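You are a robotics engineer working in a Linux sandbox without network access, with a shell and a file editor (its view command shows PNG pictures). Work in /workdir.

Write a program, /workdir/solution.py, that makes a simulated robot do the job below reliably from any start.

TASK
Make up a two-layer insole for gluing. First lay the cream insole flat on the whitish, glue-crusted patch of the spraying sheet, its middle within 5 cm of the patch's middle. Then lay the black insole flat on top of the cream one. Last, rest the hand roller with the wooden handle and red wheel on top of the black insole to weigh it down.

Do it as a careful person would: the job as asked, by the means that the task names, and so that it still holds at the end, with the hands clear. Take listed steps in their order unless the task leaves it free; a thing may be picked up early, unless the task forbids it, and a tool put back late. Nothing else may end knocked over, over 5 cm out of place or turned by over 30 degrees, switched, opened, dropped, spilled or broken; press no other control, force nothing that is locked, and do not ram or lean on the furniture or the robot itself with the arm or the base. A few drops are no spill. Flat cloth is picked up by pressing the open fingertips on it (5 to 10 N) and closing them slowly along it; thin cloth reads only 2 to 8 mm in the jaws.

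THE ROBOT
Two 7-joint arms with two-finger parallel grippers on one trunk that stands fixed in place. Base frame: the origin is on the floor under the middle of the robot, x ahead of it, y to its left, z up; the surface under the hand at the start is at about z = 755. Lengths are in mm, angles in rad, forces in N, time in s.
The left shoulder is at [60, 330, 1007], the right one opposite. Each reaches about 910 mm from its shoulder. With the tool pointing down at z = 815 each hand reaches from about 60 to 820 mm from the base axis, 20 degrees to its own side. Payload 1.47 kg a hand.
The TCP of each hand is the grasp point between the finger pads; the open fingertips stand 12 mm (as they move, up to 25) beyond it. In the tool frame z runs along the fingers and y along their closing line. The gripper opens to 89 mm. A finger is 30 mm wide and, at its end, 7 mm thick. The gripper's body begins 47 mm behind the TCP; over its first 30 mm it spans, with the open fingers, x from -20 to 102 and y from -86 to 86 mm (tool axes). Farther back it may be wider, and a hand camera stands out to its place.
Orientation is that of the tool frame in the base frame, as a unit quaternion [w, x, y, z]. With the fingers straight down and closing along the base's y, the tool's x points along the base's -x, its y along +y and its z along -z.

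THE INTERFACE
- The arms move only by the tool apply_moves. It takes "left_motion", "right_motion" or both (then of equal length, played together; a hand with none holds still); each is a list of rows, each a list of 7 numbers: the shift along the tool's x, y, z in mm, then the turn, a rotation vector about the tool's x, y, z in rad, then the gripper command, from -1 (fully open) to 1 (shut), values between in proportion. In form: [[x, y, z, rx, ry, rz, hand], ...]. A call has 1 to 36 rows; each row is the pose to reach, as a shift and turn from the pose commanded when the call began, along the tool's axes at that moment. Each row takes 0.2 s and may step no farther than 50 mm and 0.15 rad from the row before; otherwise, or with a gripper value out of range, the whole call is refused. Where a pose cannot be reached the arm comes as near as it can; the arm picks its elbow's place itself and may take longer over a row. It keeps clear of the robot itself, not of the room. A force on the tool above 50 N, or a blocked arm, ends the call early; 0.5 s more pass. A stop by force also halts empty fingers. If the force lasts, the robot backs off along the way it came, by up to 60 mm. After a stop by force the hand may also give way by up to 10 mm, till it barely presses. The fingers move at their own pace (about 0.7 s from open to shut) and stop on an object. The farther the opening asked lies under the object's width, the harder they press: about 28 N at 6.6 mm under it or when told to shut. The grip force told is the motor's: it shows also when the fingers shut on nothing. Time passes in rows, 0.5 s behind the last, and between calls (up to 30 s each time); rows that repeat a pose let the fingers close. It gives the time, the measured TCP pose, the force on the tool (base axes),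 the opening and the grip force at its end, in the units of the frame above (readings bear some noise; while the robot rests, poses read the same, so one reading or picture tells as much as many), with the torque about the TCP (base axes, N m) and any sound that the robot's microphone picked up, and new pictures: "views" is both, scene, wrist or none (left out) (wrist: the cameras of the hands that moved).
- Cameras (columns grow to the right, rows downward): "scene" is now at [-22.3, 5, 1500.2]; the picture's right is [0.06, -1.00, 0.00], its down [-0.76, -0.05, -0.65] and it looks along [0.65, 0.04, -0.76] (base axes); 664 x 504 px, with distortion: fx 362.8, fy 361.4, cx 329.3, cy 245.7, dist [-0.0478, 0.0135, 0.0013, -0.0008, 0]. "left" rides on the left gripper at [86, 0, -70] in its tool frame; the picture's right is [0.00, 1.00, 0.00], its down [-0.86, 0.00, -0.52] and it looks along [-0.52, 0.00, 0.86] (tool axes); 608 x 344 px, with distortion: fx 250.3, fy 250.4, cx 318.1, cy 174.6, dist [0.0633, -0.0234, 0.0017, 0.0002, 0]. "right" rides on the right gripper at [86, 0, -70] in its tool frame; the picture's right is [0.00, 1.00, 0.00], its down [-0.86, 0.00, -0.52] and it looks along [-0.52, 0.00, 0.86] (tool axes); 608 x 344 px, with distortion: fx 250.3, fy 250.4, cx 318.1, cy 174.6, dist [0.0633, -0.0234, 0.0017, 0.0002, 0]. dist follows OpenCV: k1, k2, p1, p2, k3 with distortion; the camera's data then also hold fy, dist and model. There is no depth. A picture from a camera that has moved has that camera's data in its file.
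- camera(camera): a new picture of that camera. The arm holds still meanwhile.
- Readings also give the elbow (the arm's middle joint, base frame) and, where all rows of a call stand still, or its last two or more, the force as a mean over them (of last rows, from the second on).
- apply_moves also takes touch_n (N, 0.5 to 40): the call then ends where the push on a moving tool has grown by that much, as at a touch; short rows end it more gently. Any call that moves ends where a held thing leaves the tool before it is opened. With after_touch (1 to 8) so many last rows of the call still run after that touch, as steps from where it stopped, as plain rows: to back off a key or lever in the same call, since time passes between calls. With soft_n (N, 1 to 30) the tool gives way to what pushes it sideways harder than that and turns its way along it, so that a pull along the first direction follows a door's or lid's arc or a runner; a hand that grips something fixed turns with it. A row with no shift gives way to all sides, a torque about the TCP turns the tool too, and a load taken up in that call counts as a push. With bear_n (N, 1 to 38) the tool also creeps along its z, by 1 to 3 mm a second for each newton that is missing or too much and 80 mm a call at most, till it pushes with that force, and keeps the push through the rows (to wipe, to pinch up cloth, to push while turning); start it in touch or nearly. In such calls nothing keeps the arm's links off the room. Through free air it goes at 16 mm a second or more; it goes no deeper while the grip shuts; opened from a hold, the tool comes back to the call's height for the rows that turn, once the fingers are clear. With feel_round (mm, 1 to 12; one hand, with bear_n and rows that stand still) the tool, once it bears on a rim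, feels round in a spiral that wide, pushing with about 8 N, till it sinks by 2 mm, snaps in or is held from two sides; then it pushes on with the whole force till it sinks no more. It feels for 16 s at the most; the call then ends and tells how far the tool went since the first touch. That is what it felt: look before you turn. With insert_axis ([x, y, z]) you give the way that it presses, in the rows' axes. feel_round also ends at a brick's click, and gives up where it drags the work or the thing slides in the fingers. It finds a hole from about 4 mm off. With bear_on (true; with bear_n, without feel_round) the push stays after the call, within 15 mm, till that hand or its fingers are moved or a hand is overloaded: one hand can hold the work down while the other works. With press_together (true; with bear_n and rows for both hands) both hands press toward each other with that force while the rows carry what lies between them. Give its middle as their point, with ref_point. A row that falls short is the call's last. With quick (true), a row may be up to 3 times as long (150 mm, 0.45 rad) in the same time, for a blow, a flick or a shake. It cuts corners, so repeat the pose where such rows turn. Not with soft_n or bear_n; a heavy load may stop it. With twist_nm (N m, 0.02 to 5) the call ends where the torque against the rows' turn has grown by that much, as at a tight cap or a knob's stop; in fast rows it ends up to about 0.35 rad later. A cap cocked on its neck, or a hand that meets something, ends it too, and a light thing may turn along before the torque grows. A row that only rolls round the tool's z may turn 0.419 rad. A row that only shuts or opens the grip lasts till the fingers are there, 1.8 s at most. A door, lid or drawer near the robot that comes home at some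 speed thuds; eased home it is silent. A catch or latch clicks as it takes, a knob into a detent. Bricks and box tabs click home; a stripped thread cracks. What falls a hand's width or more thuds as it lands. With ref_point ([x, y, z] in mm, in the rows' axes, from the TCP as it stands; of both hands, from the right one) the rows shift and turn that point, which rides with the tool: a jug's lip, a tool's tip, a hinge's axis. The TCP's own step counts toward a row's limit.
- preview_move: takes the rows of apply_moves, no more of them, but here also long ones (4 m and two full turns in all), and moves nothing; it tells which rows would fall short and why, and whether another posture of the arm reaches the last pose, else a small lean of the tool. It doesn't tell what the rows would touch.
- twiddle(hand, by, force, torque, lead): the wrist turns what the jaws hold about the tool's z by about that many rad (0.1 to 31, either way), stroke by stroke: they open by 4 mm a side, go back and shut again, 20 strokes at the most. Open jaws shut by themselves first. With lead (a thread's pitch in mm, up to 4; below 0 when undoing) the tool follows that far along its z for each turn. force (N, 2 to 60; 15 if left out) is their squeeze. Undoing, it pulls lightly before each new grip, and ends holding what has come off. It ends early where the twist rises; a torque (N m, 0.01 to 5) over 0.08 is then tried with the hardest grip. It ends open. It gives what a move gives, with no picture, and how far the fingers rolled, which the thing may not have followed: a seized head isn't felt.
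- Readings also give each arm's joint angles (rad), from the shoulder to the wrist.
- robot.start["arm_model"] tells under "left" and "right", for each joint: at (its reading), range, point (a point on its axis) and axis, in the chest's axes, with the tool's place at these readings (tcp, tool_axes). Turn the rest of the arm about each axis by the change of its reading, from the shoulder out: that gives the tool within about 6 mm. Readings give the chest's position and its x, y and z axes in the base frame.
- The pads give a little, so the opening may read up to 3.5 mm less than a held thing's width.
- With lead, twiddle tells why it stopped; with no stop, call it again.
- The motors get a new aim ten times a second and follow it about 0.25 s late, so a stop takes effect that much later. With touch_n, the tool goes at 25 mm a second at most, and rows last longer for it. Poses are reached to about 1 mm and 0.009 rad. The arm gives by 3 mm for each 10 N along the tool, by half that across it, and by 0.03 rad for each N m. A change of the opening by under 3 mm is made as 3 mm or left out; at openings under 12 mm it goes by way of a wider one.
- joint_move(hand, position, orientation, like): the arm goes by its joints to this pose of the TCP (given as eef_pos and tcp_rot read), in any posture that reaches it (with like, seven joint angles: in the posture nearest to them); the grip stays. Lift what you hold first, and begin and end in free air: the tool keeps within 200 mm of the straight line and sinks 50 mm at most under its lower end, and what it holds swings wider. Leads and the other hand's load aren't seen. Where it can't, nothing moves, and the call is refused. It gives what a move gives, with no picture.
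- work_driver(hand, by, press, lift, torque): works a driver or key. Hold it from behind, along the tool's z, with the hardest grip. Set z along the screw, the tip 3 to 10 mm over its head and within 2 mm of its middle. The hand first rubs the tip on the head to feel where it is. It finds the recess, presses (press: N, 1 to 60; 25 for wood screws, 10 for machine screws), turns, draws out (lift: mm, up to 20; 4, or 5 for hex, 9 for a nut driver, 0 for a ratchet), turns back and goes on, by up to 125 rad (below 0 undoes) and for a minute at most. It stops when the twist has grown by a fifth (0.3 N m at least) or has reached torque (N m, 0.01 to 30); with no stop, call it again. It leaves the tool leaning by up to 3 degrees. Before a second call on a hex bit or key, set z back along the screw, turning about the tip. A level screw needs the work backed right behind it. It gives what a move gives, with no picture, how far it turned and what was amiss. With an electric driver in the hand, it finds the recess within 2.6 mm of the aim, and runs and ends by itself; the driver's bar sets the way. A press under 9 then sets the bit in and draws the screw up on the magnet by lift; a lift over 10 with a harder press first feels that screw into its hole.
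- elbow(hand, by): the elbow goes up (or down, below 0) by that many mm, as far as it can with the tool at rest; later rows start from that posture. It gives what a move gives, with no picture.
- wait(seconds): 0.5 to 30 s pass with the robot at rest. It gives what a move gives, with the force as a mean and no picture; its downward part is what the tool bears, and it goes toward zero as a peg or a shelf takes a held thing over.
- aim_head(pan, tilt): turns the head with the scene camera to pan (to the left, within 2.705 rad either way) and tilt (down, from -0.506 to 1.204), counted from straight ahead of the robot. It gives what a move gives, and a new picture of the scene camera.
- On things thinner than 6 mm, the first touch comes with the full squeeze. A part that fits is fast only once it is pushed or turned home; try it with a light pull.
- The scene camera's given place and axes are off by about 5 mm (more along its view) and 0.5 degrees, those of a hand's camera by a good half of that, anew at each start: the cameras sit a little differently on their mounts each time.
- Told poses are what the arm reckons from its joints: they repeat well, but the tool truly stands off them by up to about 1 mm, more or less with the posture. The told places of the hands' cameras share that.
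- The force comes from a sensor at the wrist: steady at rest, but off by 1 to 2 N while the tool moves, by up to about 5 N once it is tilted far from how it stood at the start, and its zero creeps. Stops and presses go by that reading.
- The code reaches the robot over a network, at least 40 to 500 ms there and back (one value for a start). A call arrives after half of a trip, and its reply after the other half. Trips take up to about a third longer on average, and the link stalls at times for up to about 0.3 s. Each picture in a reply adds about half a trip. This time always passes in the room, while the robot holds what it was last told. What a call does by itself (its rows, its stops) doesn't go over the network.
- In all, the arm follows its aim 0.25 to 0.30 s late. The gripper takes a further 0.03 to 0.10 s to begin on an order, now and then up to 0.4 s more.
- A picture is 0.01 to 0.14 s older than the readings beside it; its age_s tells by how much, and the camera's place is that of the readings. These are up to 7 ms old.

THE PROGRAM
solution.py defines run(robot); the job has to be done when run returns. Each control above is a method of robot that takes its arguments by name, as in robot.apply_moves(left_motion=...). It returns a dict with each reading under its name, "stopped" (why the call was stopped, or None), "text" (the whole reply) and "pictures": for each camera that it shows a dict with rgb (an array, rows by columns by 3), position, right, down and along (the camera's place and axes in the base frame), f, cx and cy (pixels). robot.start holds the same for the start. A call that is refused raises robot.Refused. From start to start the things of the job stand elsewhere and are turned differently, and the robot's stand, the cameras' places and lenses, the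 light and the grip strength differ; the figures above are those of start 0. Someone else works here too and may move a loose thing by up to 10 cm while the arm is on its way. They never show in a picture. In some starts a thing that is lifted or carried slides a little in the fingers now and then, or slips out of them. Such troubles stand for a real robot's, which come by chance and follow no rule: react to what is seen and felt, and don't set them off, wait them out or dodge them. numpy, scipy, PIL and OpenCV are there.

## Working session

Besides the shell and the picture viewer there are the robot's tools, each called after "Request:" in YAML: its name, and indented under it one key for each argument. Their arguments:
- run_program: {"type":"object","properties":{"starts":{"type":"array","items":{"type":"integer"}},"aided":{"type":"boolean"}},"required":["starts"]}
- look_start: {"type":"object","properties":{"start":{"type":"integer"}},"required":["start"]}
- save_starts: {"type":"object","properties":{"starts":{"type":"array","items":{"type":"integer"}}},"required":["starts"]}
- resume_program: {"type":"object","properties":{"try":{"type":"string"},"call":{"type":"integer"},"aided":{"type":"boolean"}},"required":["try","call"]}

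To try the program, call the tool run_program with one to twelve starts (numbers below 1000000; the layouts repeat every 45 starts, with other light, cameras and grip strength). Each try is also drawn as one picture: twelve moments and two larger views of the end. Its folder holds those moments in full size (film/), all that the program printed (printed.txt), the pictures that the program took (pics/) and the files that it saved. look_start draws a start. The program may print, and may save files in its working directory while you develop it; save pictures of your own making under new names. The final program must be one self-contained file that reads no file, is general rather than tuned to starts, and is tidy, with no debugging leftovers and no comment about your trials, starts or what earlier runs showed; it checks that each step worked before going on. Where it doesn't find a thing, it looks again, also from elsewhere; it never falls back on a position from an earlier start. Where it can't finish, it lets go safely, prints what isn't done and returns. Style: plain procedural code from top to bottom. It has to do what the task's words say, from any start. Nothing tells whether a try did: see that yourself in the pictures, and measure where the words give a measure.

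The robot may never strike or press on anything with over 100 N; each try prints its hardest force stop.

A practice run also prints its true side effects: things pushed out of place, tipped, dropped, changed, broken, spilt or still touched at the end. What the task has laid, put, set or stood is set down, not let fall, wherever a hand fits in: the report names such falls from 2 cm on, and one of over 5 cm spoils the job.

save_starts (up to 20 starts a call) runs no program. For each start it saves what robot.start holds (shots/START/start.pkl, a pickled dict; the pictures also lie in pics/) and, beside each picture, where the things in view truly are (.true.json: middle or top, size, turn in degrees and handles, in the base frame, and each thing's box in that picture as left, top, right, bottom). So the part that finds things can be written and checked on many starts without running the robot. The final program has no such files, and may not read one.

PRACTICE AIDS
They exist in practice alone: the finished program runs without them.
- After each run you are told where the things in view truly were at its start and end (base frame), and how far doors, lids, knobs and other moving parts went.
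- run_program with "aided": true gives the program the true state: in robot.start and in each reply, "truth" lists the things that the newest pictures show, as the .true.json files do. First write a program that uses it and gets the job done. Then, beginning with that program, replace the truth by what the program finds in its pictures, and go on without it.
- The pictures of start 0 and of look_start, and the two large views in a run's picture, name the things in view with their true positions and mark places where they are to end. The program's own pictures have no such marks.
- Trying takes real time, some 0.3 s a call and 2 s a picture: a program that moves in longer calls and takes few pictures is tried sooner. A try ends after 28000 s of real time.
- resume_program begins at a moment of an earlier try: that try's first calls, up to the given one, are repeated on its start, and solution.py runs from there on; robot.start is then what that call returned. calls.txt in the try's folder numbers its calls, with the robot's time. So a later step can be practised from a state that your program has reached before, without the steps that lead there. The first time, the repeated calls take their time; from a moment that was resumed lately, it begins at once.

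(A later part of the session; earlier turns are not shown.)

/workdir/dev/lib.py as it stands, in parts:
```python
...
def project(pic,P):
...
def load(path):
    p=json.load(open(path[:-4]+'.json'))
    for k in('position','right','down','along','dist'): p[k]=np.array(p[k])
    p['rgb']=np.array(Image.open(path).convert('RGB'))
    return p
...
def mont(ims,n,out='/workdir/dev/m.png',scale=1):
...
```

View /workdir/dev/m.png

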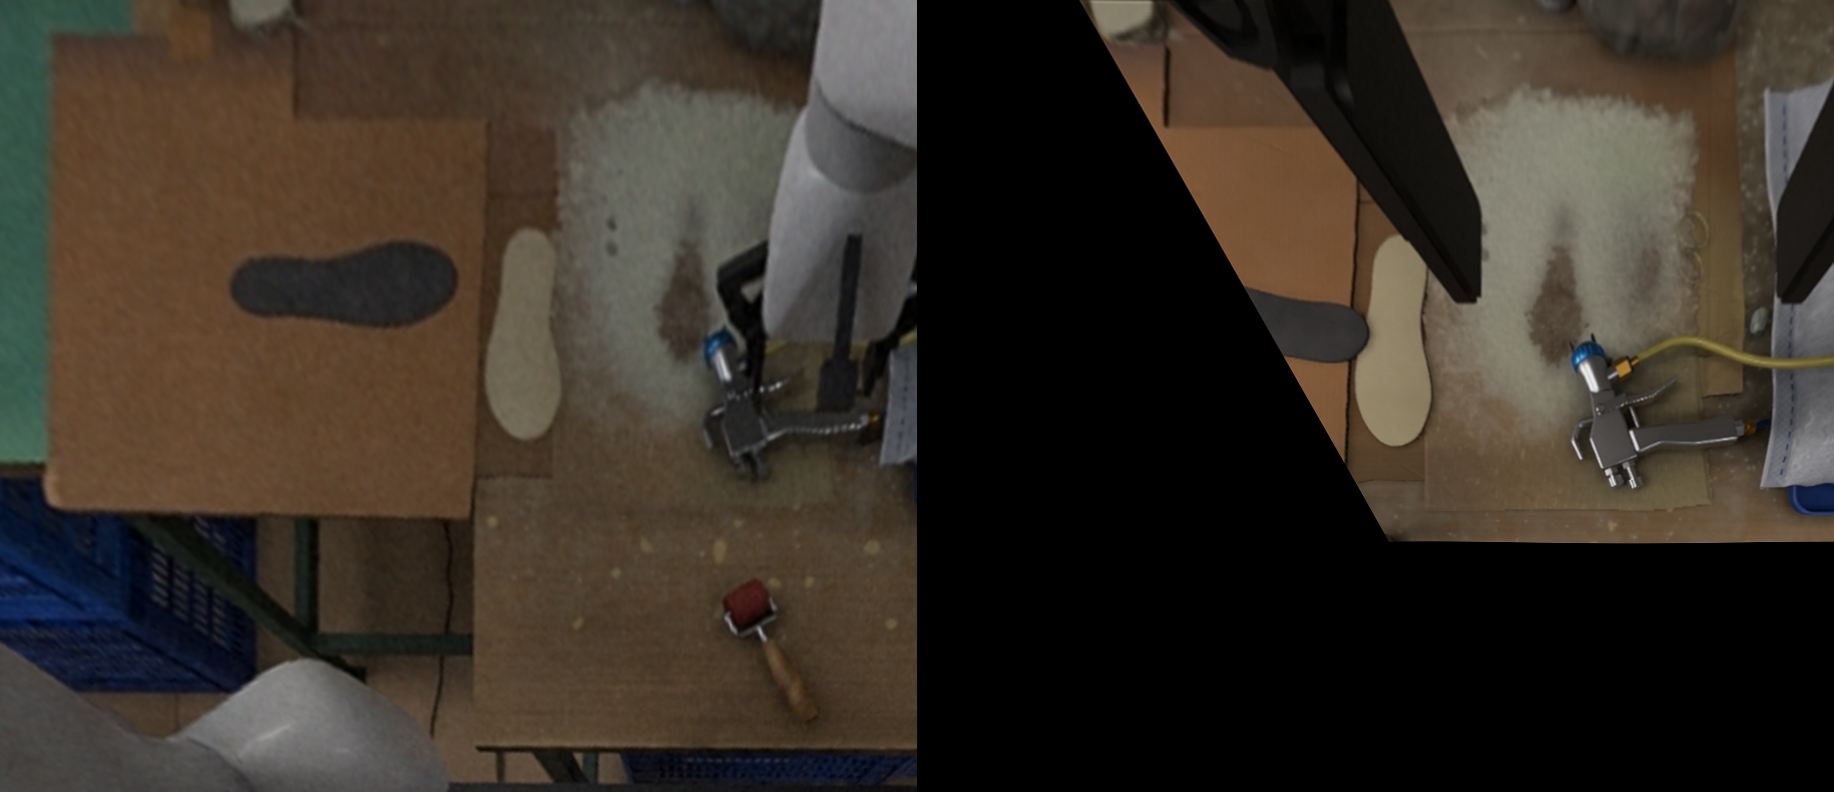

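```bash
cd /workdir; cat > dev/base.py <<'E'
import numpy as np, cv2
from scipy.spatial.transform import Rotation as Rot
S={}
def note(r,tag=''):
    S.update(r)
    p=r['left_eef_pos']
    print(f"[{tag}] t={r['t']} pos={p} F={r['left_ft_force']} T={r['left_ft_torque']} gap={r['left_finger_gap']} grip={r['left_grip_force']} stop={r['stopped']}")
    return r
def pose(h):
    w,x,y,z=S[h+'_tcp_rot']
    return np.array(S[h+'_eef_pos'],float),Rot.from_quat([x,y,z,w]).as_matrix()
def tool(head,tilt):
    c,s=np.cos(head),np.sin(head)
    f=np.array([c,s,0]);up=np.array([0,0,1.])
    z=f*np.sin(tilt)-up*np.cos(tilt); x=f*np.cos(tilt)+up*np.sin(tilt)
    return np.stack([x,np.cross(z,x),z],1)
G={'left':-1,'right':-1}
def cmd(gap): return float(np.clip(1-2*gap/89,-1,1))
def go(robot,h,p,R=None,gap=None,step=40,hold=0,tag='',**kw):
    p0,R0=pose(h)
    if R is None: R=R0
    if gap is not None: G[h]=cmd(gap)
    d=R0.T@(np.array(p,float)-p0); rv=Rot.from_matrix(R0.T@R).as_rotvec()
    n=max(1,int(np.ceil(max(np.linalg.norm(d)/step,np.linalg.norm(rv)/0.14))))
    rows=[[*map(float,d*k/n),*map(float,rv*k/n),G[h]] for k in list(range(1,n+1))+[n]*hold]
    return note(robot.apply_moves(**{h+'_motion':rows},**kw),tag)
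def grip(robot,h,gaps,tag='',**kw):
    rows=[[0,0,0,0,0,0,cmd(g)] for g in gaps]; G[h]=rows[-1][-1]
    return note(robot.apply_moves(**{h+'_motion':rows},**kw),tag)
def quat(R):
    x,y,z,w=Rot.from_matrix(R).as_quat(); return [float(w),float(x),float(y),float(z)]
def truth(name):
    for t in S.get('truth',[]):
        if t['name'].startswith(name): return t
def show(*names):
    for n in names:
        t=truth(n)
        if t: print('   TRUE',n,t['centre'],'yaw',t['yaw'],'tilt',t['tilt'],t['foot_top_z'])
E
cat > dev/e1.py <<'E'
def run(robot):
    note(robot.start,'start')
    p,R=pose('right')
    go(robot,'right',[330,-330,1050])
    print(robot.aim_head(pan=0.3,tilt=0.85)['text'])
    r=note(robot.joint_move(hand='left',position=[450,150,900],orientation=quat(tool(0,0))),'jm'); print(r['text'])
    for g in (89,80,70,60,50,30,0):
        go(robot,'left',[450,150,790],tool(0,0),gap=g,hold=3)
        r=go(robot,'left',[450,150,750],step=2,touch_n=2,tag=f'touch{g}')
        if g==89: print(r['text'])
        note(robot.wait(seconds=0.5),'w')
    go(robot,'left',[450,150,900],gap=89)
    th=np.radians(30)
    go(robot,'left',[700,226,900],tool(0,th),views='both'); show('medium','large')
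    go(robot,'left',[735,226,800],tool(0,th),gap=80,views='both'); show('medium')
    go(robot,'left',[735,226,750],step=2,touch_n=2,tag='touch',views='both'); show('medium')
    r=grip(robot,'left',[80,76,72,68,64,60,56,52,48,48,48],bear_n=3,tag='close',views='both'); show('medium'); print(r['text'])
    p,R=pose('left')
    go(robot,'left',p+[0,0,30],step=5,tag='lift',views='both'); show('medium')
    go(robot,'left',p+[0,0,80],step=10,tag='lift',views='both'); show('medium')
    go(robot,'left',[820,40,830],tool(-0.3,th),step=20,tag='carry',views='both'); show('medium')
    r=go(robot,'left',[820,40,760],tool(-0.3,th),step=3,touch_n=2,tag='down',views='both'); show('medium'); print(r['text'])
    grip(robot,'left',[80,80,80],views='both'); show('medium')
    go(robot,'left',[750,60,900],views='both'); show('medium')
E
cat dev/base.py dev/e1.py > solution.py
```

```text
(no output)
```

Request:
run_program:
  starts: [4]
  aided: true

```text
start 4: the program ran to its end; ended at 85 s after 35 calls; force stops 0; side effects: none; picture: runs/003_start4/film.png
truly, at the start (base frame, mm): medium foam insole middle [696.0, 226.0, 755.0], turned -179.0 degrees; spraying sheet top [785.0, 35.0, 755.0], turned -90.0 degrees; large black foam insole middle [746.0, 438.0, 758.0], turned -85.0 degrees; hand roller middle [301.0, -81.0, 763.0], turned 31.0 degrees; glue flow knob middle [527.0, -61.0, 765.0], turned to 360.0 degrees (shut 0.0, open 360.0); spray width knob middle [527.0, -38.0, 765.0], turned to 180.0 degrees (shut 0.0, open 180.0); roller wheel middle [368.0, -42.0, 769.0], turned to -0.0 degrees (shut 0.0, open 360.0); glue spray gun middle [618.0, -78.0, 771.0], turned 21.0 degrees; spray gun trigger middle [624.0, -76.0, 771.0],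 turned to -0.0 degrees (shut 0.0, open 16.0); crumpled film scrap middle [718.0, -209.0, 755.0]; rubber band middle [784.0, -128.0, 756.0], turned -75.0 degrees; rubber band middle [827.0, -131.0, 756.0], turned -75.0 degrees
truly, at the end (base frame, mm): medium foam insole middle [781.0, 54.0, 756.0], turned 167.0 degrees; spraying sheet top [785.0, 35.0, 755.0], turned -90.0 degrees; large black foam insole middle [746.0, 438.0, 758.0], turned -85.0 degrees; hand roller middle [301.0, -81.0, 763.0], turned 31.0 degrees; spray gun trigger middle [624.0, -76.0, 771.0], turned to -0.0 degrees (shut 0.0, open 16.0); glue spray gun middle [618.0, -78.0, 771.0], turned 21.0 degrees; rubber band middle [784.0, -128.0, 756.0], turned -75.0 degrees; rubber band middle [827.0, -131.0, 756.0], turned -75.0 degrees; spray width knob middle [527.0, -38.0, 765.0], turned to 180.0 degrees (shut 0.0, open 180.0); glue flow knob middle [527.0, -61.0, 765.0], turned to 360.0 degrees (shut 0.0, open 360.0); crumpled film scrap middle [718.0, -209.0, 755.0]; lid middle [1122.0, 84.0, 866.0], turned -90.0 degrees; spray can middle [1121.0, 33.0, 835.0], turned -102.0 degrees; dusty bag of rags middle [1085.0, -91.0, 794.0], turned -98.0 degrees; roller wheel middle [368.0, -42.0, 769.0], turned to -0.0 degrees (shut 0.0, open 360.0); lid middle [1178.0, 72.0, 887.0], turned -90.0 degrees
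truly, parts that move: glue flow knob turns from 0 (shut) to 360 (open) degrees: 360 at the start, 360 to 360 on the way, 360 at the end; spray width knob turns from 0 (shut) to 180 (open) degrees: 180 at the start, 180 to 180 on the way, 180 at the end; roller wheel turns from 0 (shut) to 360 (open) degrees: -0 at the start, -0 to -0 on the way, -0 at the end; spray gun trigger turns from 0 (shut) to 16 (open) degrees: -0 at the start, -0 to -0 on the way, -0 at the end
ight_grip_force: 0.0
right_joint angles: [0.389, -0.759, -0.265, 2.41, -0.182, 1.475, -2.927]
right_elbow: [-86.9, -405.0, 1253.9]
left joints allow a turn about the tool's z of: [4.014, -3.665]
chest position: [0.0, -0.2, 1007.0]
chest axes: [[1.0, 0.0, 0.0001], [0.0, 1.0, 0.0], [-0.0001, 0.0, 1.0]]
head pan, tilt: [0.3, 0.85]
[lift] t=69.3 pos=[734.7, 226.5, 807.5] F=[-0.2, 0.2, -0.1] T=[-0.03, -0.05, 0.0] gap=52.3 grip=15.6 stop=None
   TRUE medium [695.0, 229.0, 784.0] yaw -179.0 tilt 3 [779.0, 788.0]
[lift] t=71.8 pos=[736.0, 226.2, 859.7] F=[-0.1, -0.2, 0.2] T=[0.01, 0.0, 0.02] gap=52.3 grip=15.3 stop=None
   TRUE medium [697.0, 229.0, 836.0] yaw -179.0 tilt 3 [831.0, 840.0]
[carry] t=75.2 pos=[819.8, 39.7, 829.8] F=[0.2, 0.4, 0.1] T=[-0.05, 0.02, -0.01] gap=51.5 grip=14.5 stop=None
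   TRUE medium [781.0, 52.0, 806.0] yaw 167.0 tilt 3 [801.0, 810.0]
[down] t=80.1 pos=[819.9, 40.1, 782.4] F=[-0.4, -0.4, 0.7] T=[0.01, -0.07, 0.05] gap=51.9 grip=15.1 stop=stopped in row 18 (left hand): the force on the tool changed by as much as was asked; the commanded pose now lies on the row's line, as far along as the tool got
   TRUE medium [781.0, 53.0, 758.0] yaw 167.0 tilt 3 [754.0, 763.0]
t: 80.1
left_eef_pos: [819.9, 40.1, 782.4]
left_tcp_rot: [0.037, 0.955, -0.144, 0.257]
left_ft_force: [-0.4, -0.4, 0.7]
left_ft_torque: [0.01, -0.07, 0.05]
left_finger_gap: 51.9
left_grip_force: 15.1
left_joint angles: [0.33, 1.185, 0.073, 0.93, -0.187, 0.51, 0.18]
left_elbow: [334.1, 232.0, 1069.0]
right_eef_pos: [330.2, -329.5, 1050.5]
right_tcp_rot: [0.0, 0.0, 1.0, 0.0]
right_ft_force: [0.2, 0.4, -0.3]
right_ft_torque: [-0.06, 0.03, 0.0]
right_finger_gap: 88.9
right_grip_force: 0.0
right_joint angles: [0.389, -0.759, -0.265, 2.41, -0.182, 1.475, -2.927]
right_elbow: [-86.9, -405.0, 1253.9]
left joints allow a turn about the tool's z of: [3.491, -3.316]
chest position: [0.1, -0.2, 1007.0]
chest axes: [[1.0, 0.0, 0.0], [0.0, 1.0, 0.0], [0.0, 0.0, 1.0]]
head pan, tilt: [0.3, 0.85]
stopped in row 18 (left hand): the force on the tool changed by as much as was asked; the commanded pose now lies on the row's line, as far along as the tool got
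[] t=82.3 pos=[819.9, 40.1, 782.4] F=[-0.3, -0.2, 0.4] T=[0.04, -0.03, 0.05] gap=80.0 grip=0.1 stop=None
   TRUE medium [781.0, 54.0, 756.0] yaw 167.0 tilt 0 [755.0, 758.0]
[] t=84.4 pos=[750.2, 60.9, 900.5] F=[-0.1, 0.1, 0.4] T=[-0.02, 0.0, 0.0] gap=80.0 grip=0.1 stop=None
   TRUE medium [781.0, 54.0, 756.0] yaw 167.0 tilt 0 [755.0, 758.0]
```

```bash
cd /workdir; grep -E '^\[|TRUE' runs/003_start4/printed.txt | cut -c1-190; ls runs/003_start4 runs/003_start4/pics | head -70 | tr '\n' ' '; cat runs/003_start4/calls.txt | head -8 | cut -c1-200
```

```text
[start] t=0.0 pos=[256.9, 679.0, 988.7] F=[0.0, 0.0, 0.0] T=[0.0, 0.0, 0.0] gap=88.9 grip=0.0 stop=None
[] t=3.1 pos=[256.8, 679.0, 988.8] F=[-0.1, 0.0, 0.2] T=[0.0, -0.01, 0.01] gap=88.9 grip=0.0 stop=None
[jm] t=8.0 pos=[449.7, 149.7, 899.6] F=[0.2, 0.0, 0.2] T=[0.0, 0.03, 0.0] gap=88.9 grip=0.1 stop=None
[] t=10.1 pos=[450.4, 150.3, 790.2] F=[0.2, 0.3, 0.2] T=[-0.04, 0.03, 0.0] gap=88.9 grip=0.1 stop=None
[touch89] t=14.3 pos=[450.5, 150.2, 762.5] F=[-0.3, 0.6, 0.7] T=[-0.06, -0.04, -0.01] gap=88.9 grip=0.1 stop=stopped in row 17 (left hand): the force on the tool changed by as much as was as
[w] t=15.6 pos=[450.5, 150.1, 762.5] F=[-0.3, 0.5, 0.6] T=[-0.07, -0.03, -0.01] gap=88.9 grip=0.1 stop=None
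[] t=17.3 pos=[449.9, 150.5, 790.1] F=[0.0, 0.4, 0.3] T=[-0.05, 0.0, 0.0] gap=80.0 grip=0.1 stop=None
[touch80] t=21.1 pos=[449.7, 150.4, 765.7] F=[0.0, 0.7, 0.8] T=[-0.08, -0.01, 0.0] gap=80.0 grip=0.4 stop=stopped in row 15 (left hand): the force on the tool changed by as much as was asked
[w] t=22.4 pos=[449.7, 150.3, 765.7] F=[-0.1, 0.6, 0.7] T=[-0.07, -0.01, -0.01] gap=80.0 grip=0.0 stop=None
[] t=24.1 pos=[449.8, 149.0, 789.5] F=[0.2, 0.0, 0.4] T=[0.0, 0.02, 0.0] gap=69.8 grip=0.0 stop=None
[touch70] t=27.5 pos=[450.4, 150.1, 768.7] F=[0.3, 0.5, 0.7] T=[-0.06, 0.05, -0.01] gap=69.8 grip=0.0 stop=stopped in row 13 (left hand): the force on the tool changed by as much as was aske
[w] t=28.8 pos=[450.3, 150.1, 768.7] F=[0.3, 0.3, 0.3] T=[-0.04, 0.03, 0.0] gap=69.8 grip=0.1 stop=None
[] t=30.5 pos=[449.7, 150.4, 790.2] F=[-0.1, 0.6, 0.2] T=[-0.09, -0.03, 0.01] gap=60.1 grip=0.0 stop=None
[touch60] t=33.7 pos=[450.1, 149.7, 771.3] F=[0.7, 0.6, 0.7] T=[-0.09, 0.08, 0.0] gap=60.1 grip=0.1 stop=stopped in row 12 (left hand): the force on the tool changed by as much as was asked;
[w] t=35.0 pos=[450.0, 149.7, 771.3] F=[0.6, 0.7, 0.6] T=[-0.11, 0.05, 0.01] gap=60.1 grip=0.0 stop=None
[] t=36.7 pos=[449.7, 150.1, 790.2] F=[0.0, 0.5, 0.3] T=[-0.08, 0.0, -0.01] gap=49.9 grip=0.1 stop=None
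[touch50] t=39.7 pos=[450.0, 150.1, 773.1] F=[-0.2, 0.4, 0.6] T=[-0.06, 0.0, -0.01] gap=49.9 grip=0.1 stop=stopped in row 11 (left hand): the force on the tool changed by as much as was aske
[w] t=41.0 pos=[450.1, 150.1, 773.1] F=[0.1, 0.4, 0.3] T=[-0.06, 0.02, 0.0] gap=49.9 grip=0.1 stop=None
[] t=42.7 pos=[450.3, 149.9, 789.8] F=[0.1, 0.0, 0.4] T=[-0.01, 0.01, 0.0] gap=30.0 grip=0.0 stop=None
[touch30] t=45.4 pos=[449.6, 149.8, 775.0] F=[-0.1, 0.6, 0.4] T=[-0.08, -0.03, 0.0] gap=30.0 grip=0.1 stop=stopped in row 9 (left hand): the force on the tool changed by as much as was asked
[w] t=46.8 pos=[449.7, 149.7, 775.0] F=[-0.1, 0.5, 0.2] T=[-0.09, -0.01, 0.0] gap=30.0 grip=0.1 stop=None
[] t=48.5 pos=[450.5, 150.6, 789.5] F=[-0.1, 0.2, -0.3] T=[-0.02, -0.04, 0.0] gap=0.0 grip=22.4 stop=None
[touch0] t=51.3 pos=[449.4, 150.2, 774.5] F=[0.1, 0.5, 0.2] T=[-0.08, 0.0, 0.0] gap=0.0 grip=22.0 stop=stopped in row 10 (left hand): the force on the tool changed by as much as was asked; t
[w] t=52.6 pos=[449.5, 150.2, 774.5] F=[0.0, 0.5, 0.2] T=[-0.08, -0.01, 0.0] gap=0.0 grip=22.9 stop=None
[] t=54.3 pos=[450.1, 150.3, 899.8] F=[0.2, 0.2, 0.1] T=[-0.03, 0.03, 0.0] gap=88.9 grip=0.0 stop=None
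[] t=56.7 pos=[700.7, 226.6, 898.5] F=[0.1, -0.3, 0.6] T=[0.04, 0.05, 0.03] gap=88.9 grip=0.0 stop=None
   TRUE medium [696.0, 226.0, 755.0] yaw -179.0 tilt 1 [752.0, 758.0]
   TRUE large [746.0, 438.0, 758.0] yaw -85.0 tilt 0 [757.0, 760.0]
[] t=58.7 pos=[734.2, 225.5, 799.5] F=[-0.7, -0.1, -0.2] T=[0.03, -0.1, 0.03] gap=80.0 grip=0.1 stop=None
   TRUE medium [696.0, 226.0, 755.0] yaw -179.0 tilt 1 [752.0, 758.0]
[touch] t=62.8 pos=[735.2, 226.3, 776.2] F=[-0.4, -0.2, 0.6] T=[-0.01, -0.05, 0.03] gap=80.0 grip=0.4 stop=stopped in row 15 (left hand): the force on the tool changed by as much as was aske
   TRUE medium [696.0, 226.0, 755.0] yaw -179.0 tilt 1 [752.0, 758.0]
[close] t=66.9 pos=[736.0, 226.7, 780.2] F=[-0.2, 0.4, 4.6] T=[0.05, 0.01, -0.01] gap=52.6 grip=16.6 stop=None
   TRUE medium [697.0, 230.0, 756.0] yaw -179.0 tilt 3 [752.0, 761.0]
[lift] t=69.3 pos=[734.7, 226.5, 807.5] F=[-0.2, 0.2, -0.1] T=[-0.03, -0.05, 0.0] gap=52.3 grip=15.6 stop=None
   TRUE medium [695.0, 229.0, 784.0] yaw -179.0 tilt 3 [779.0, 788.0]
[lift] t=71.8 pos=[736.0, 226.2, 859.7] F=[-0.1, -0.2, 0.2] T=[0.01, 0.0, 0.02] gap=52.3 grip=15.3 stop=None
   TRUE medium [697.0, 229.0, 836.0] yaw -179.0 tilt 3 [831.0, 840.0]
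[carry] t=75.2 pos=[819.8, 39.7, 829.8] F=[0.2, 0.4, 0.1] T=[-0.05, 0.02, -0.01] gap=51.5 grip=14.5 stop=None
   TRUE medium [781.0, 52.0, 806.0] yaw 167.0 tilt 3 [801.0, 810.0]
[down] t=80.1 pos=[819.9, 40.1, 782.4] F=[-0.4, -0.4, 0.7] T=[0.01, -0.07, 0.05] gap=51.9 grip=15.1 stop=stopped in row 18 (left hand): the force on the tool changed by as much as was asked;
   TRUE medium [781.0, 53.0, 758.0] yaw 167.0 tilt 3 [754.0, 763.0]
[] t=82.3 pos=[819.9, 40.1, 782.4] F=[-0.3, -0.2, 0.4] T=[0.04, -0.03, 0.05] gap=80.0 grip=0.1 stop=None
   TRUE medium [781.0, 54.0, 756.0] yaw 167.0 tilt 0 [755.0, 758.0]
[] t=84.4 pos=[750.2, 60.9, 900.5] F=[-0.1, 0.1, 0.4] T=[-0.02, 0.0, 0.0] gap=80.0 grip=0.1 stop=None
   TRUE medium [781.0, 54.0, 756.0] yaw 167.0 tilt 0 [755.0, 758.0]
runs/003_start4: calls.txt film film.png pics printed.txt solution.py  runs/003_start4/pics: 000_left.json 000_left.png 000_right.json 000_right.png 000_scene.json 000_scene.png 002_scene.json 002_scene.png 034_left.json 034_left.png 034_scene.json 034_scene.png 035_left.json 035_left.png 035_scene.json 035_scene.png 036_left.json 036_left.png 036_scene.json 036_scene.png 037_left.json 037_left.png 037_scene.json 037_scene.png 038_left.json 038_left.png 038_scene.json 038_scene.png 039_left.json 039_left.png 039_scene.json 039_scene.png 040_left.json 040_left.png 040_scene.json 040_scene.png 041_left.json 041_left.png 041_scene.json 041_scene.png 042_left.json 042_left.png 042_scene.json 042_scene.png 043_left.json 043_left.png 043_scene.json 043_scene.png 1 3.1 s apply_moves
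2 4.6 s aim_head
3 8.0 s joint_move
4 10.1 s apply_moves
5 14.3 s apply_moves
6 15.6 s wait
7 17.3 s apply_moves
8 21.1 s apply_moves
```

View /workdir/runs/003_start4/film.png

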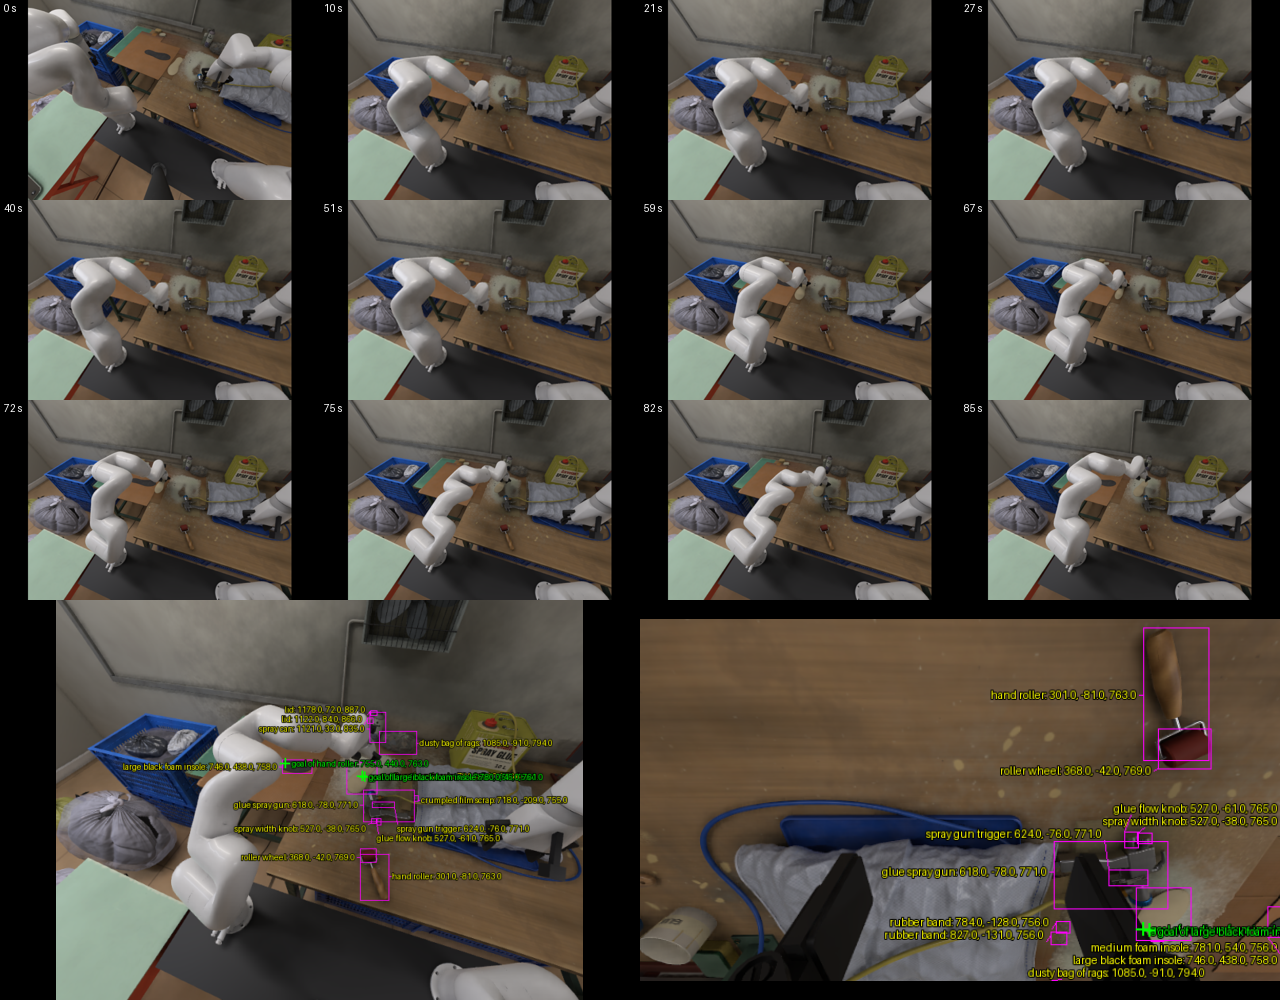

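```bash
cd /workdir/dev; python3 -c "
from lib import *
d='../runs/003_start4/pics/'
mont([d+f'{i:03d}_left.png' for i in (34,35,37,39,40,41,42,43)]+[d+'043_scene.png'],3)
"
```

```text
(no output)
```

View /workdir/dev/m.png

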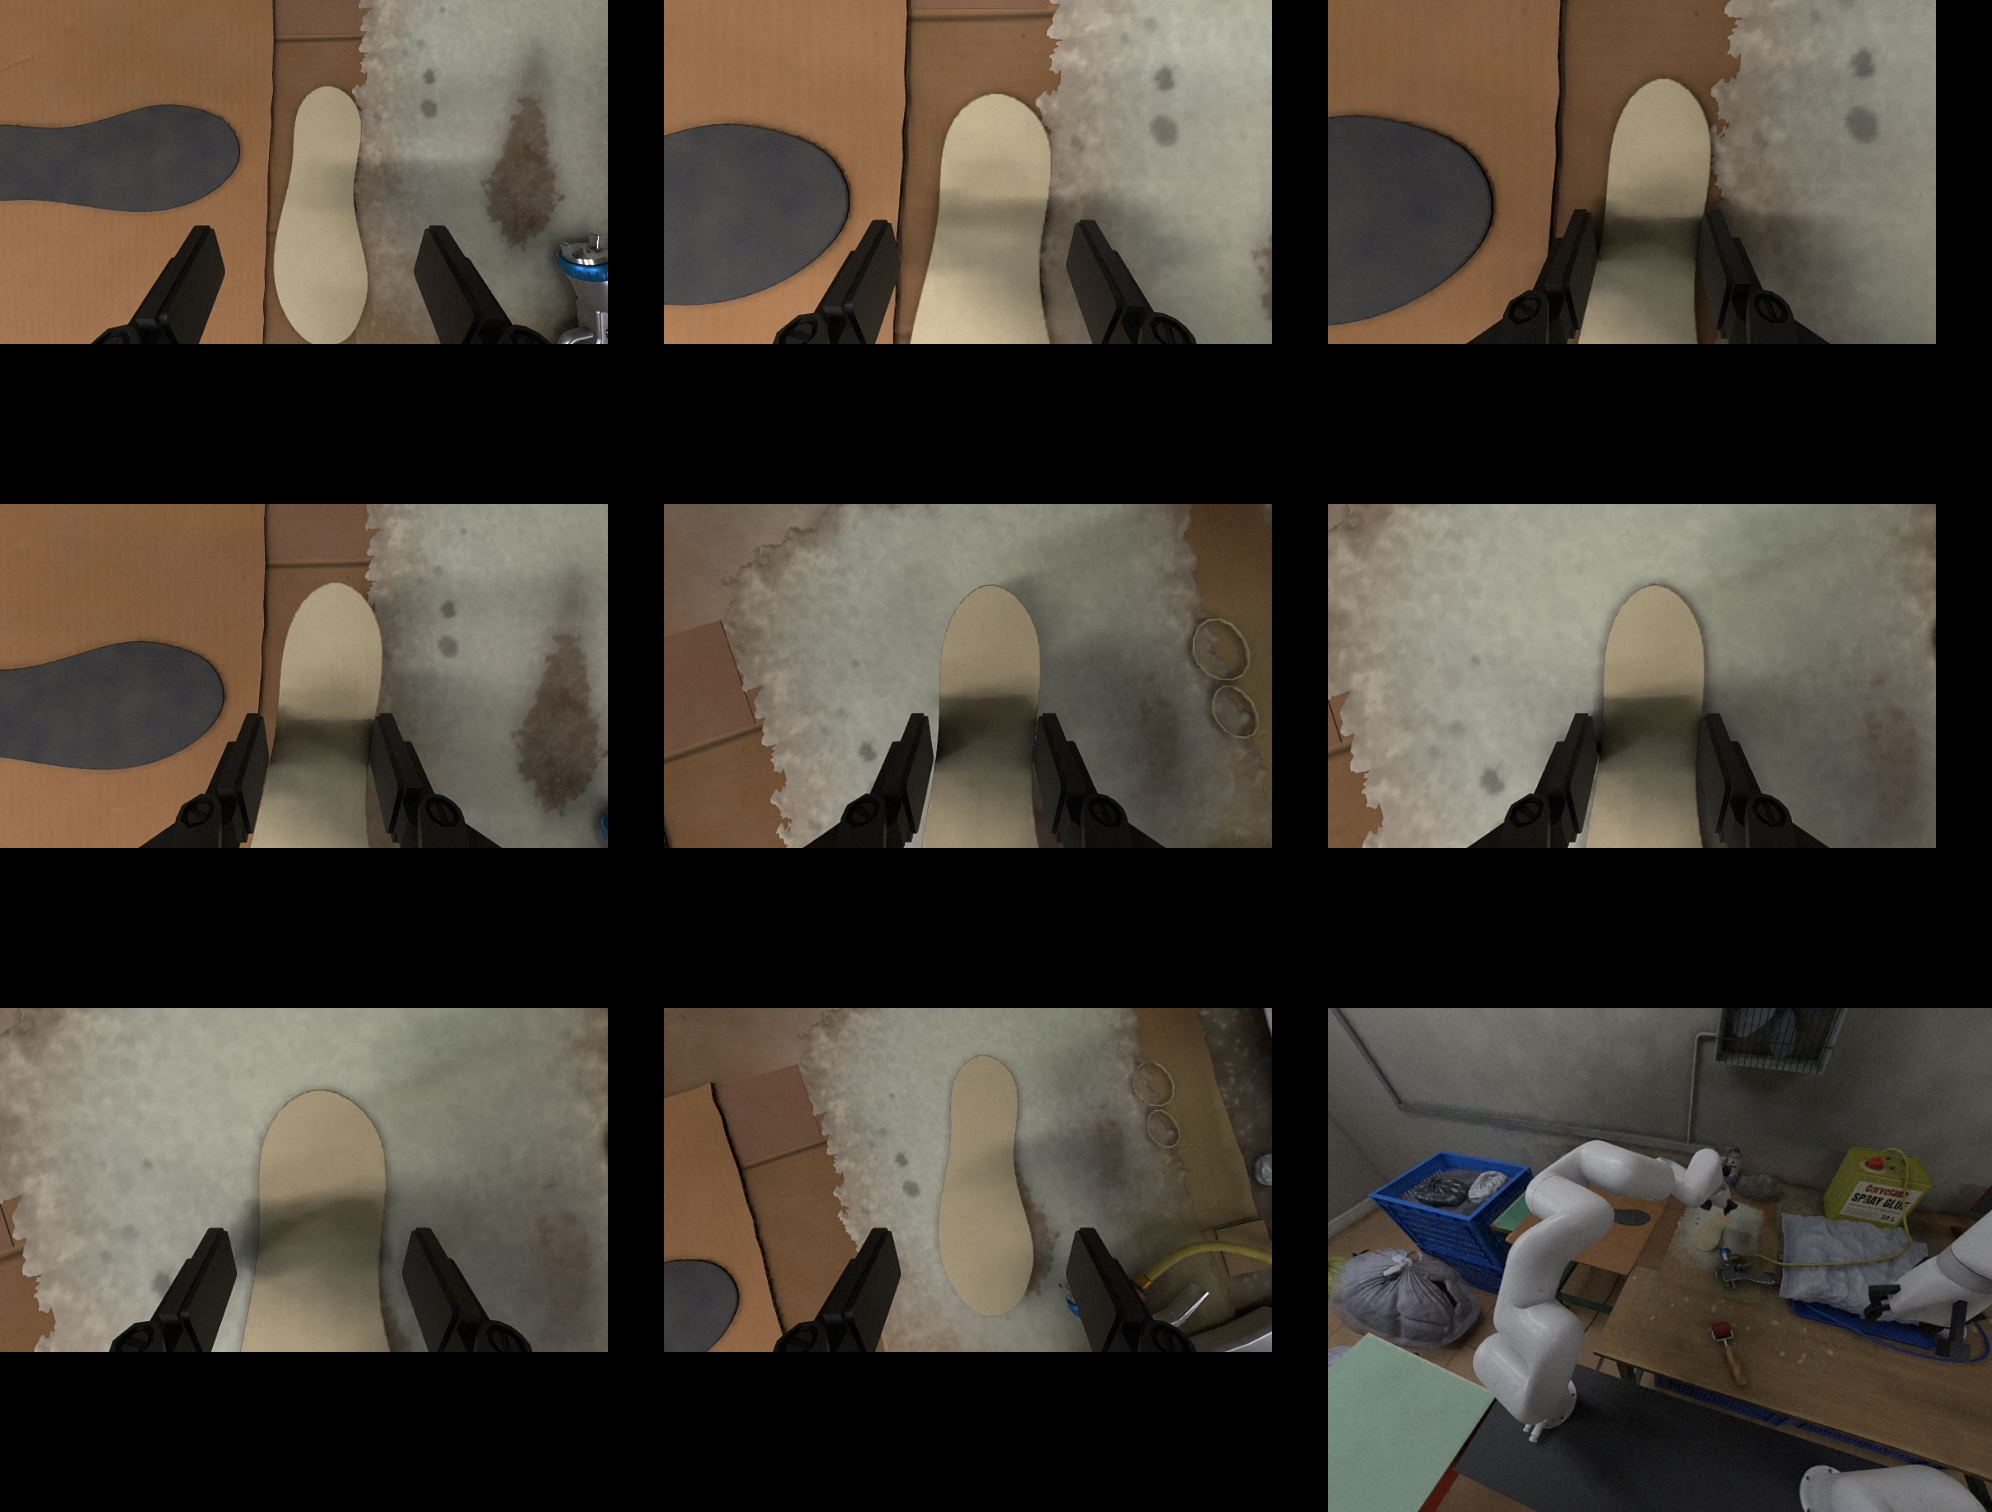

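```bash
cd /workdir/dev; cat > outline.py <<'E'
from lib import *
from scipy import ndimage as ni
def prof(path,c,yaw,z,L,kind):
    p=load(path)
    a=np.radians(yaw); e=np.array([np.cos(a),np.sin(a)]); n=np.array([-e[1],e[0]])
    s=np.arange(-150,150,.25); t=np.arange(-70,70,.25)
    T,Sg=np.meshgrid(t,s,indexing='ij')
    P=np.dstack([c[0]+Sg*e[0]+T*n[0],c[1]+Sg*e[1]+T*n[1],np.full_like(T,z)])
    uv=np.nan_to_num(project(p,P),nan=-9).astype(np.float32)
    im=cv2.remap(p['rgb'],uv[...,0],uv[...,1],cv2.INTER_CUBIC)
    f=cv2.GaussianBlur(im.astype(np.float32),(0,0),2)+1
    r,g,b=f[...,0],f[...,1],f[...,2]
    m={'c1':(g/r>0.86)&(b/g<0.80)&(g>80),'c2':(g/r<0.97)&(g/r>0.86)&(b/g<0.81)&(g>70),'b':(b/r>0.8)&(r<110)}[kind]
    m=ni.binary_opening(m,iterations=4); lab,_=ni.label(m); m=ni.binary_fill_holes(lab==lab[280,600])
    cols=np.where(m.any(0))[0]; print('extent',s[cols[0]],s[cols[-1]], t[m.any(1)][[0,-1]])
    out=[]
    for k in list(range(-130,131,10)):
        j=np.argmin(abs(s-k*L/250)); w=t[m[:,j]]
        if len(w): out.append((k,round(w[0]*250/L,1),round(w[-1]*250/L,1),round((w[-1]-w[0])*250/L,1)))
    print(out)
    im[m^ni.binary_erosion(m)]=(255,0,0)
    return im
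d='../runs/003_start4/pics/'
a=prof(d+'034_left.png',(696,226),-179,757,250,'c1')
b=prof(d+'043_left.png',(781,54),167,758,250,'c2')
c=prof(d+'034_left.png',(746,438),-85,760,270,'b')
mont([a,b,c],1,scale=.6)
mont([f'../shots/{s}/pics/000_left.png' for s in range(35)],6,out='m2.png',scale=.5)
E
python3 outline.py
```

```text
extent -150.0 149.75 [-70.    69.75]
[(-130, np.float64(-70.0), np.float64(69.8), np.float64(139.8)), (-120, np.float64(-70.0), np.float64(69.8), np.float64(139.8)), (-110, np.float64(-70.0), np.float64(69.8), np.float64(139.8)), (-100, np.float64(-70.0), np.float64(69.8), np.float64(139.8)), (-90, np.float64(-70.0), np.float64(69.8), np.float64(139.8)), (-80, np.float64(-70.0), np.float64(69.8), np.float64(139.8)), (-70, np.float64(-70.0), np.float64(69.8), np.float64(139.8)), (-60, np.float64(-70.0), np.float64(69.8), np.float64(139.8)), (-50, np.float64(-70.0), np.float64(69.8), np.float64(139.8)), (-40, np.float64(-70.0), np.float64(69.8), np.float64(139.8)), (-30, np.float64(-70.0), np.float64(69.8), np.float64(139.8)), (-20, np.float64(-70.0), np.float64(69.8), np.float64(139.8)), (-10, np.float64(-70.0), np.float64(69.8), np.float64(139.8)), (0, np.float64(-70.0), np.float64(69.8), np.float64(139.8)), (10, np.float64(-70.0), np.float64(69.8), np.float64(139.8)), (20, np.float64(-70.0), np.float64(69.8), np.float64(139.8)), (30, np.float64(-70.0), np.float64(69.8), np.float64(139.8)), (40, np.float64(-70.0), np.float64(69.8), np.float64(139.8)), (50, np.float64(-70.0), np.float64(69.8), np.float64(139.8)), (60, np.float64(-70.0), np.float64(69.8), np.float64(139.8)), (70, np.float64(-70.0), np.float64(69.8), np.float64(139.8)), (80, np.float64(-70.0), np.float64(69.8), np.float64(139.8)), (90, np.float64(-70.0), np.float64(69.8), np.float64(139.8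)), (100, np.float64(-70.0), np.float64(69.8), np.float64(139.8)), (110, np.float64(-70.0), np.float64(69.8), np.float64(139.8)), (120, np.float64(-70.0), np.float64(69.8), np.float64(139.8)), (130, np.float64(-70.0), np.float64(69.8), np.float64(139.8))]
extent -150.0 149.75 [-70.    69.75]
[(-130, np.float64(-70.0), np.float64(69.8), np.float64(139.8)), (-120, np.float64(-70.0), np.float64(69.8), np.float64(139.8)), (-110, np.float64(-70.0), np.float64(69.8), np.float64(139.8)), (-100, np.float64(-70.0), np.float64(69.8), np.float64(139.8)), (-90, np.float64(-70.0), np.float64(69.8), np.float64(139.8)), (-80, np.float64(-70.0), np.float64(69.8), np.float64(139.8)), (-70, np.float64(-70.0), np.float64(69.8), np.float64(139.8)), (-60, np.float64(-70.0), np.float64(69.8), np.float64(139.8)), (-50, np.float64(-70.0), np.float64(69.8), np.float64(139.8)), (-40, np.float64(-70.0), np.float64(69.8), np.float64(139.8)), (-30, np.float64(-70.0), np.float64(69.8), np.float64(139.8)), (-20, np.float64(-70.0), np.float64(69.8), np.float64(139.8)), (-10, np.float64(-70.0), np.float64(69.8), np.float64(139.8)), (0, np.float64(-70.0), np.float64(69.8), np.float64(139.8)), (10, np.float64(-70.0), np.float64(69.8), np.float64(139.8)), (20, np.float64(-70.0), np.float64(69.8), np.float64(139.8)), (30, np.float64(-70.0), np.float64(69.8), np.float64(139.8)), (40, np.float64(-70.0), np.float64(69.8), np.float64(139.8)), (50, np.float64(-70.0), np.float64(69.8), np.float64(139.8)), (60, np.float64(-70.0), np.float64(69.8), np.float64(139.8)), (70, np.float64(-70.0), np.float64(69.8), np.float64(139.8)), (80, np.float64(-70.0), np.float64(69.8), np.float64(139.8)), (90, np.float64(-70.0), np.float64(69.8), np.float64(139.8)), (100, np.float64(-70.0), np.float64(69.8), np.float64(139.8)), (110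, np.float64(-70.0), np.float64(69.8), np.float64(139.8)), (120, np.float64(-70.0), np.float64(69.8), np.float64(139.8)), (130, np.float64(-70.0), np.float64(69.8), np.float64(139.8))]
extent -150.0 135.0 [-70.    69.75]
[(-130, np.float64(-64.8), np.float64(64.6), np.float64(129.4)), (-120, np.float64(-64.8), np.float64(64.6), np.float64(129.4)), (-110, np.float64(-64.8), np.float64(64.6), np.float64(129.4)), (-100, np.float64(-64.8), np.float64(64.6), np.float64(129.4)), (-90, np.float64(-64.8), np.float64(64.6), np.float64(129.4)), (-80, np.float64(-24.5), np.float64(64.6), np.float64(89.1)), (-70, np.float64(-25.0), np.float64(38.0), np.float64(63.0)), (-60, np.float64(-25.5), np.float64(36.3), np.float64(61.8)), (-50, np.float64(-26.9), np.float64(34.5), np.float64(61.3)), (-40, np.float64(-28.2), np.float64(32.9), np.float64(61.1)), (-30, np.float64(-30.6), np.float64(31.7), np.float64(62.3)), (-20, np.float64(-33.1), np.float64(31.2), np.float64(64.4)), (-10, np.float64(-35.6), np.float64(31.5), np.float64(67.1)), (0, np.float64(-38.2), np.float64(33.1), np.float64(71.3)), (10, np.float64(-40.5), np.float64(34.7), np.float64(75.2)), (20, np.float64(-42.6), np.float64(36.8), np.float64(79.4)), (30, np.float64(-44.2), np.float64(39.1), np.float64(83.3)), (40, np.float64(-45.1), np.float64(41.4), np.float64(86.6)), (50, np.float64(-45.4), np.float64(43.1), np.float64(88.4)), (60, np.float64(-44.9), np.float64(44.0), np.float64(88.9)), (70, np.float64(-43.3), np.float64(43.8), np.float64(87.0)), (80, np.float64(-41.0), np.float64(42.4), np.float64(83.3)), (90, np.float64(-37.3), np.float64(39.6), np.float64(76.9)), (100, np.float64(-31.9), np.float64(35.9), np.float64(67.8)), (110, np.float64(-24.8), np.float64(30.6), np.float64(55.3)), (120, np.float64(-14.4), np.float64(20.1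), np.float64(34.5))]
```

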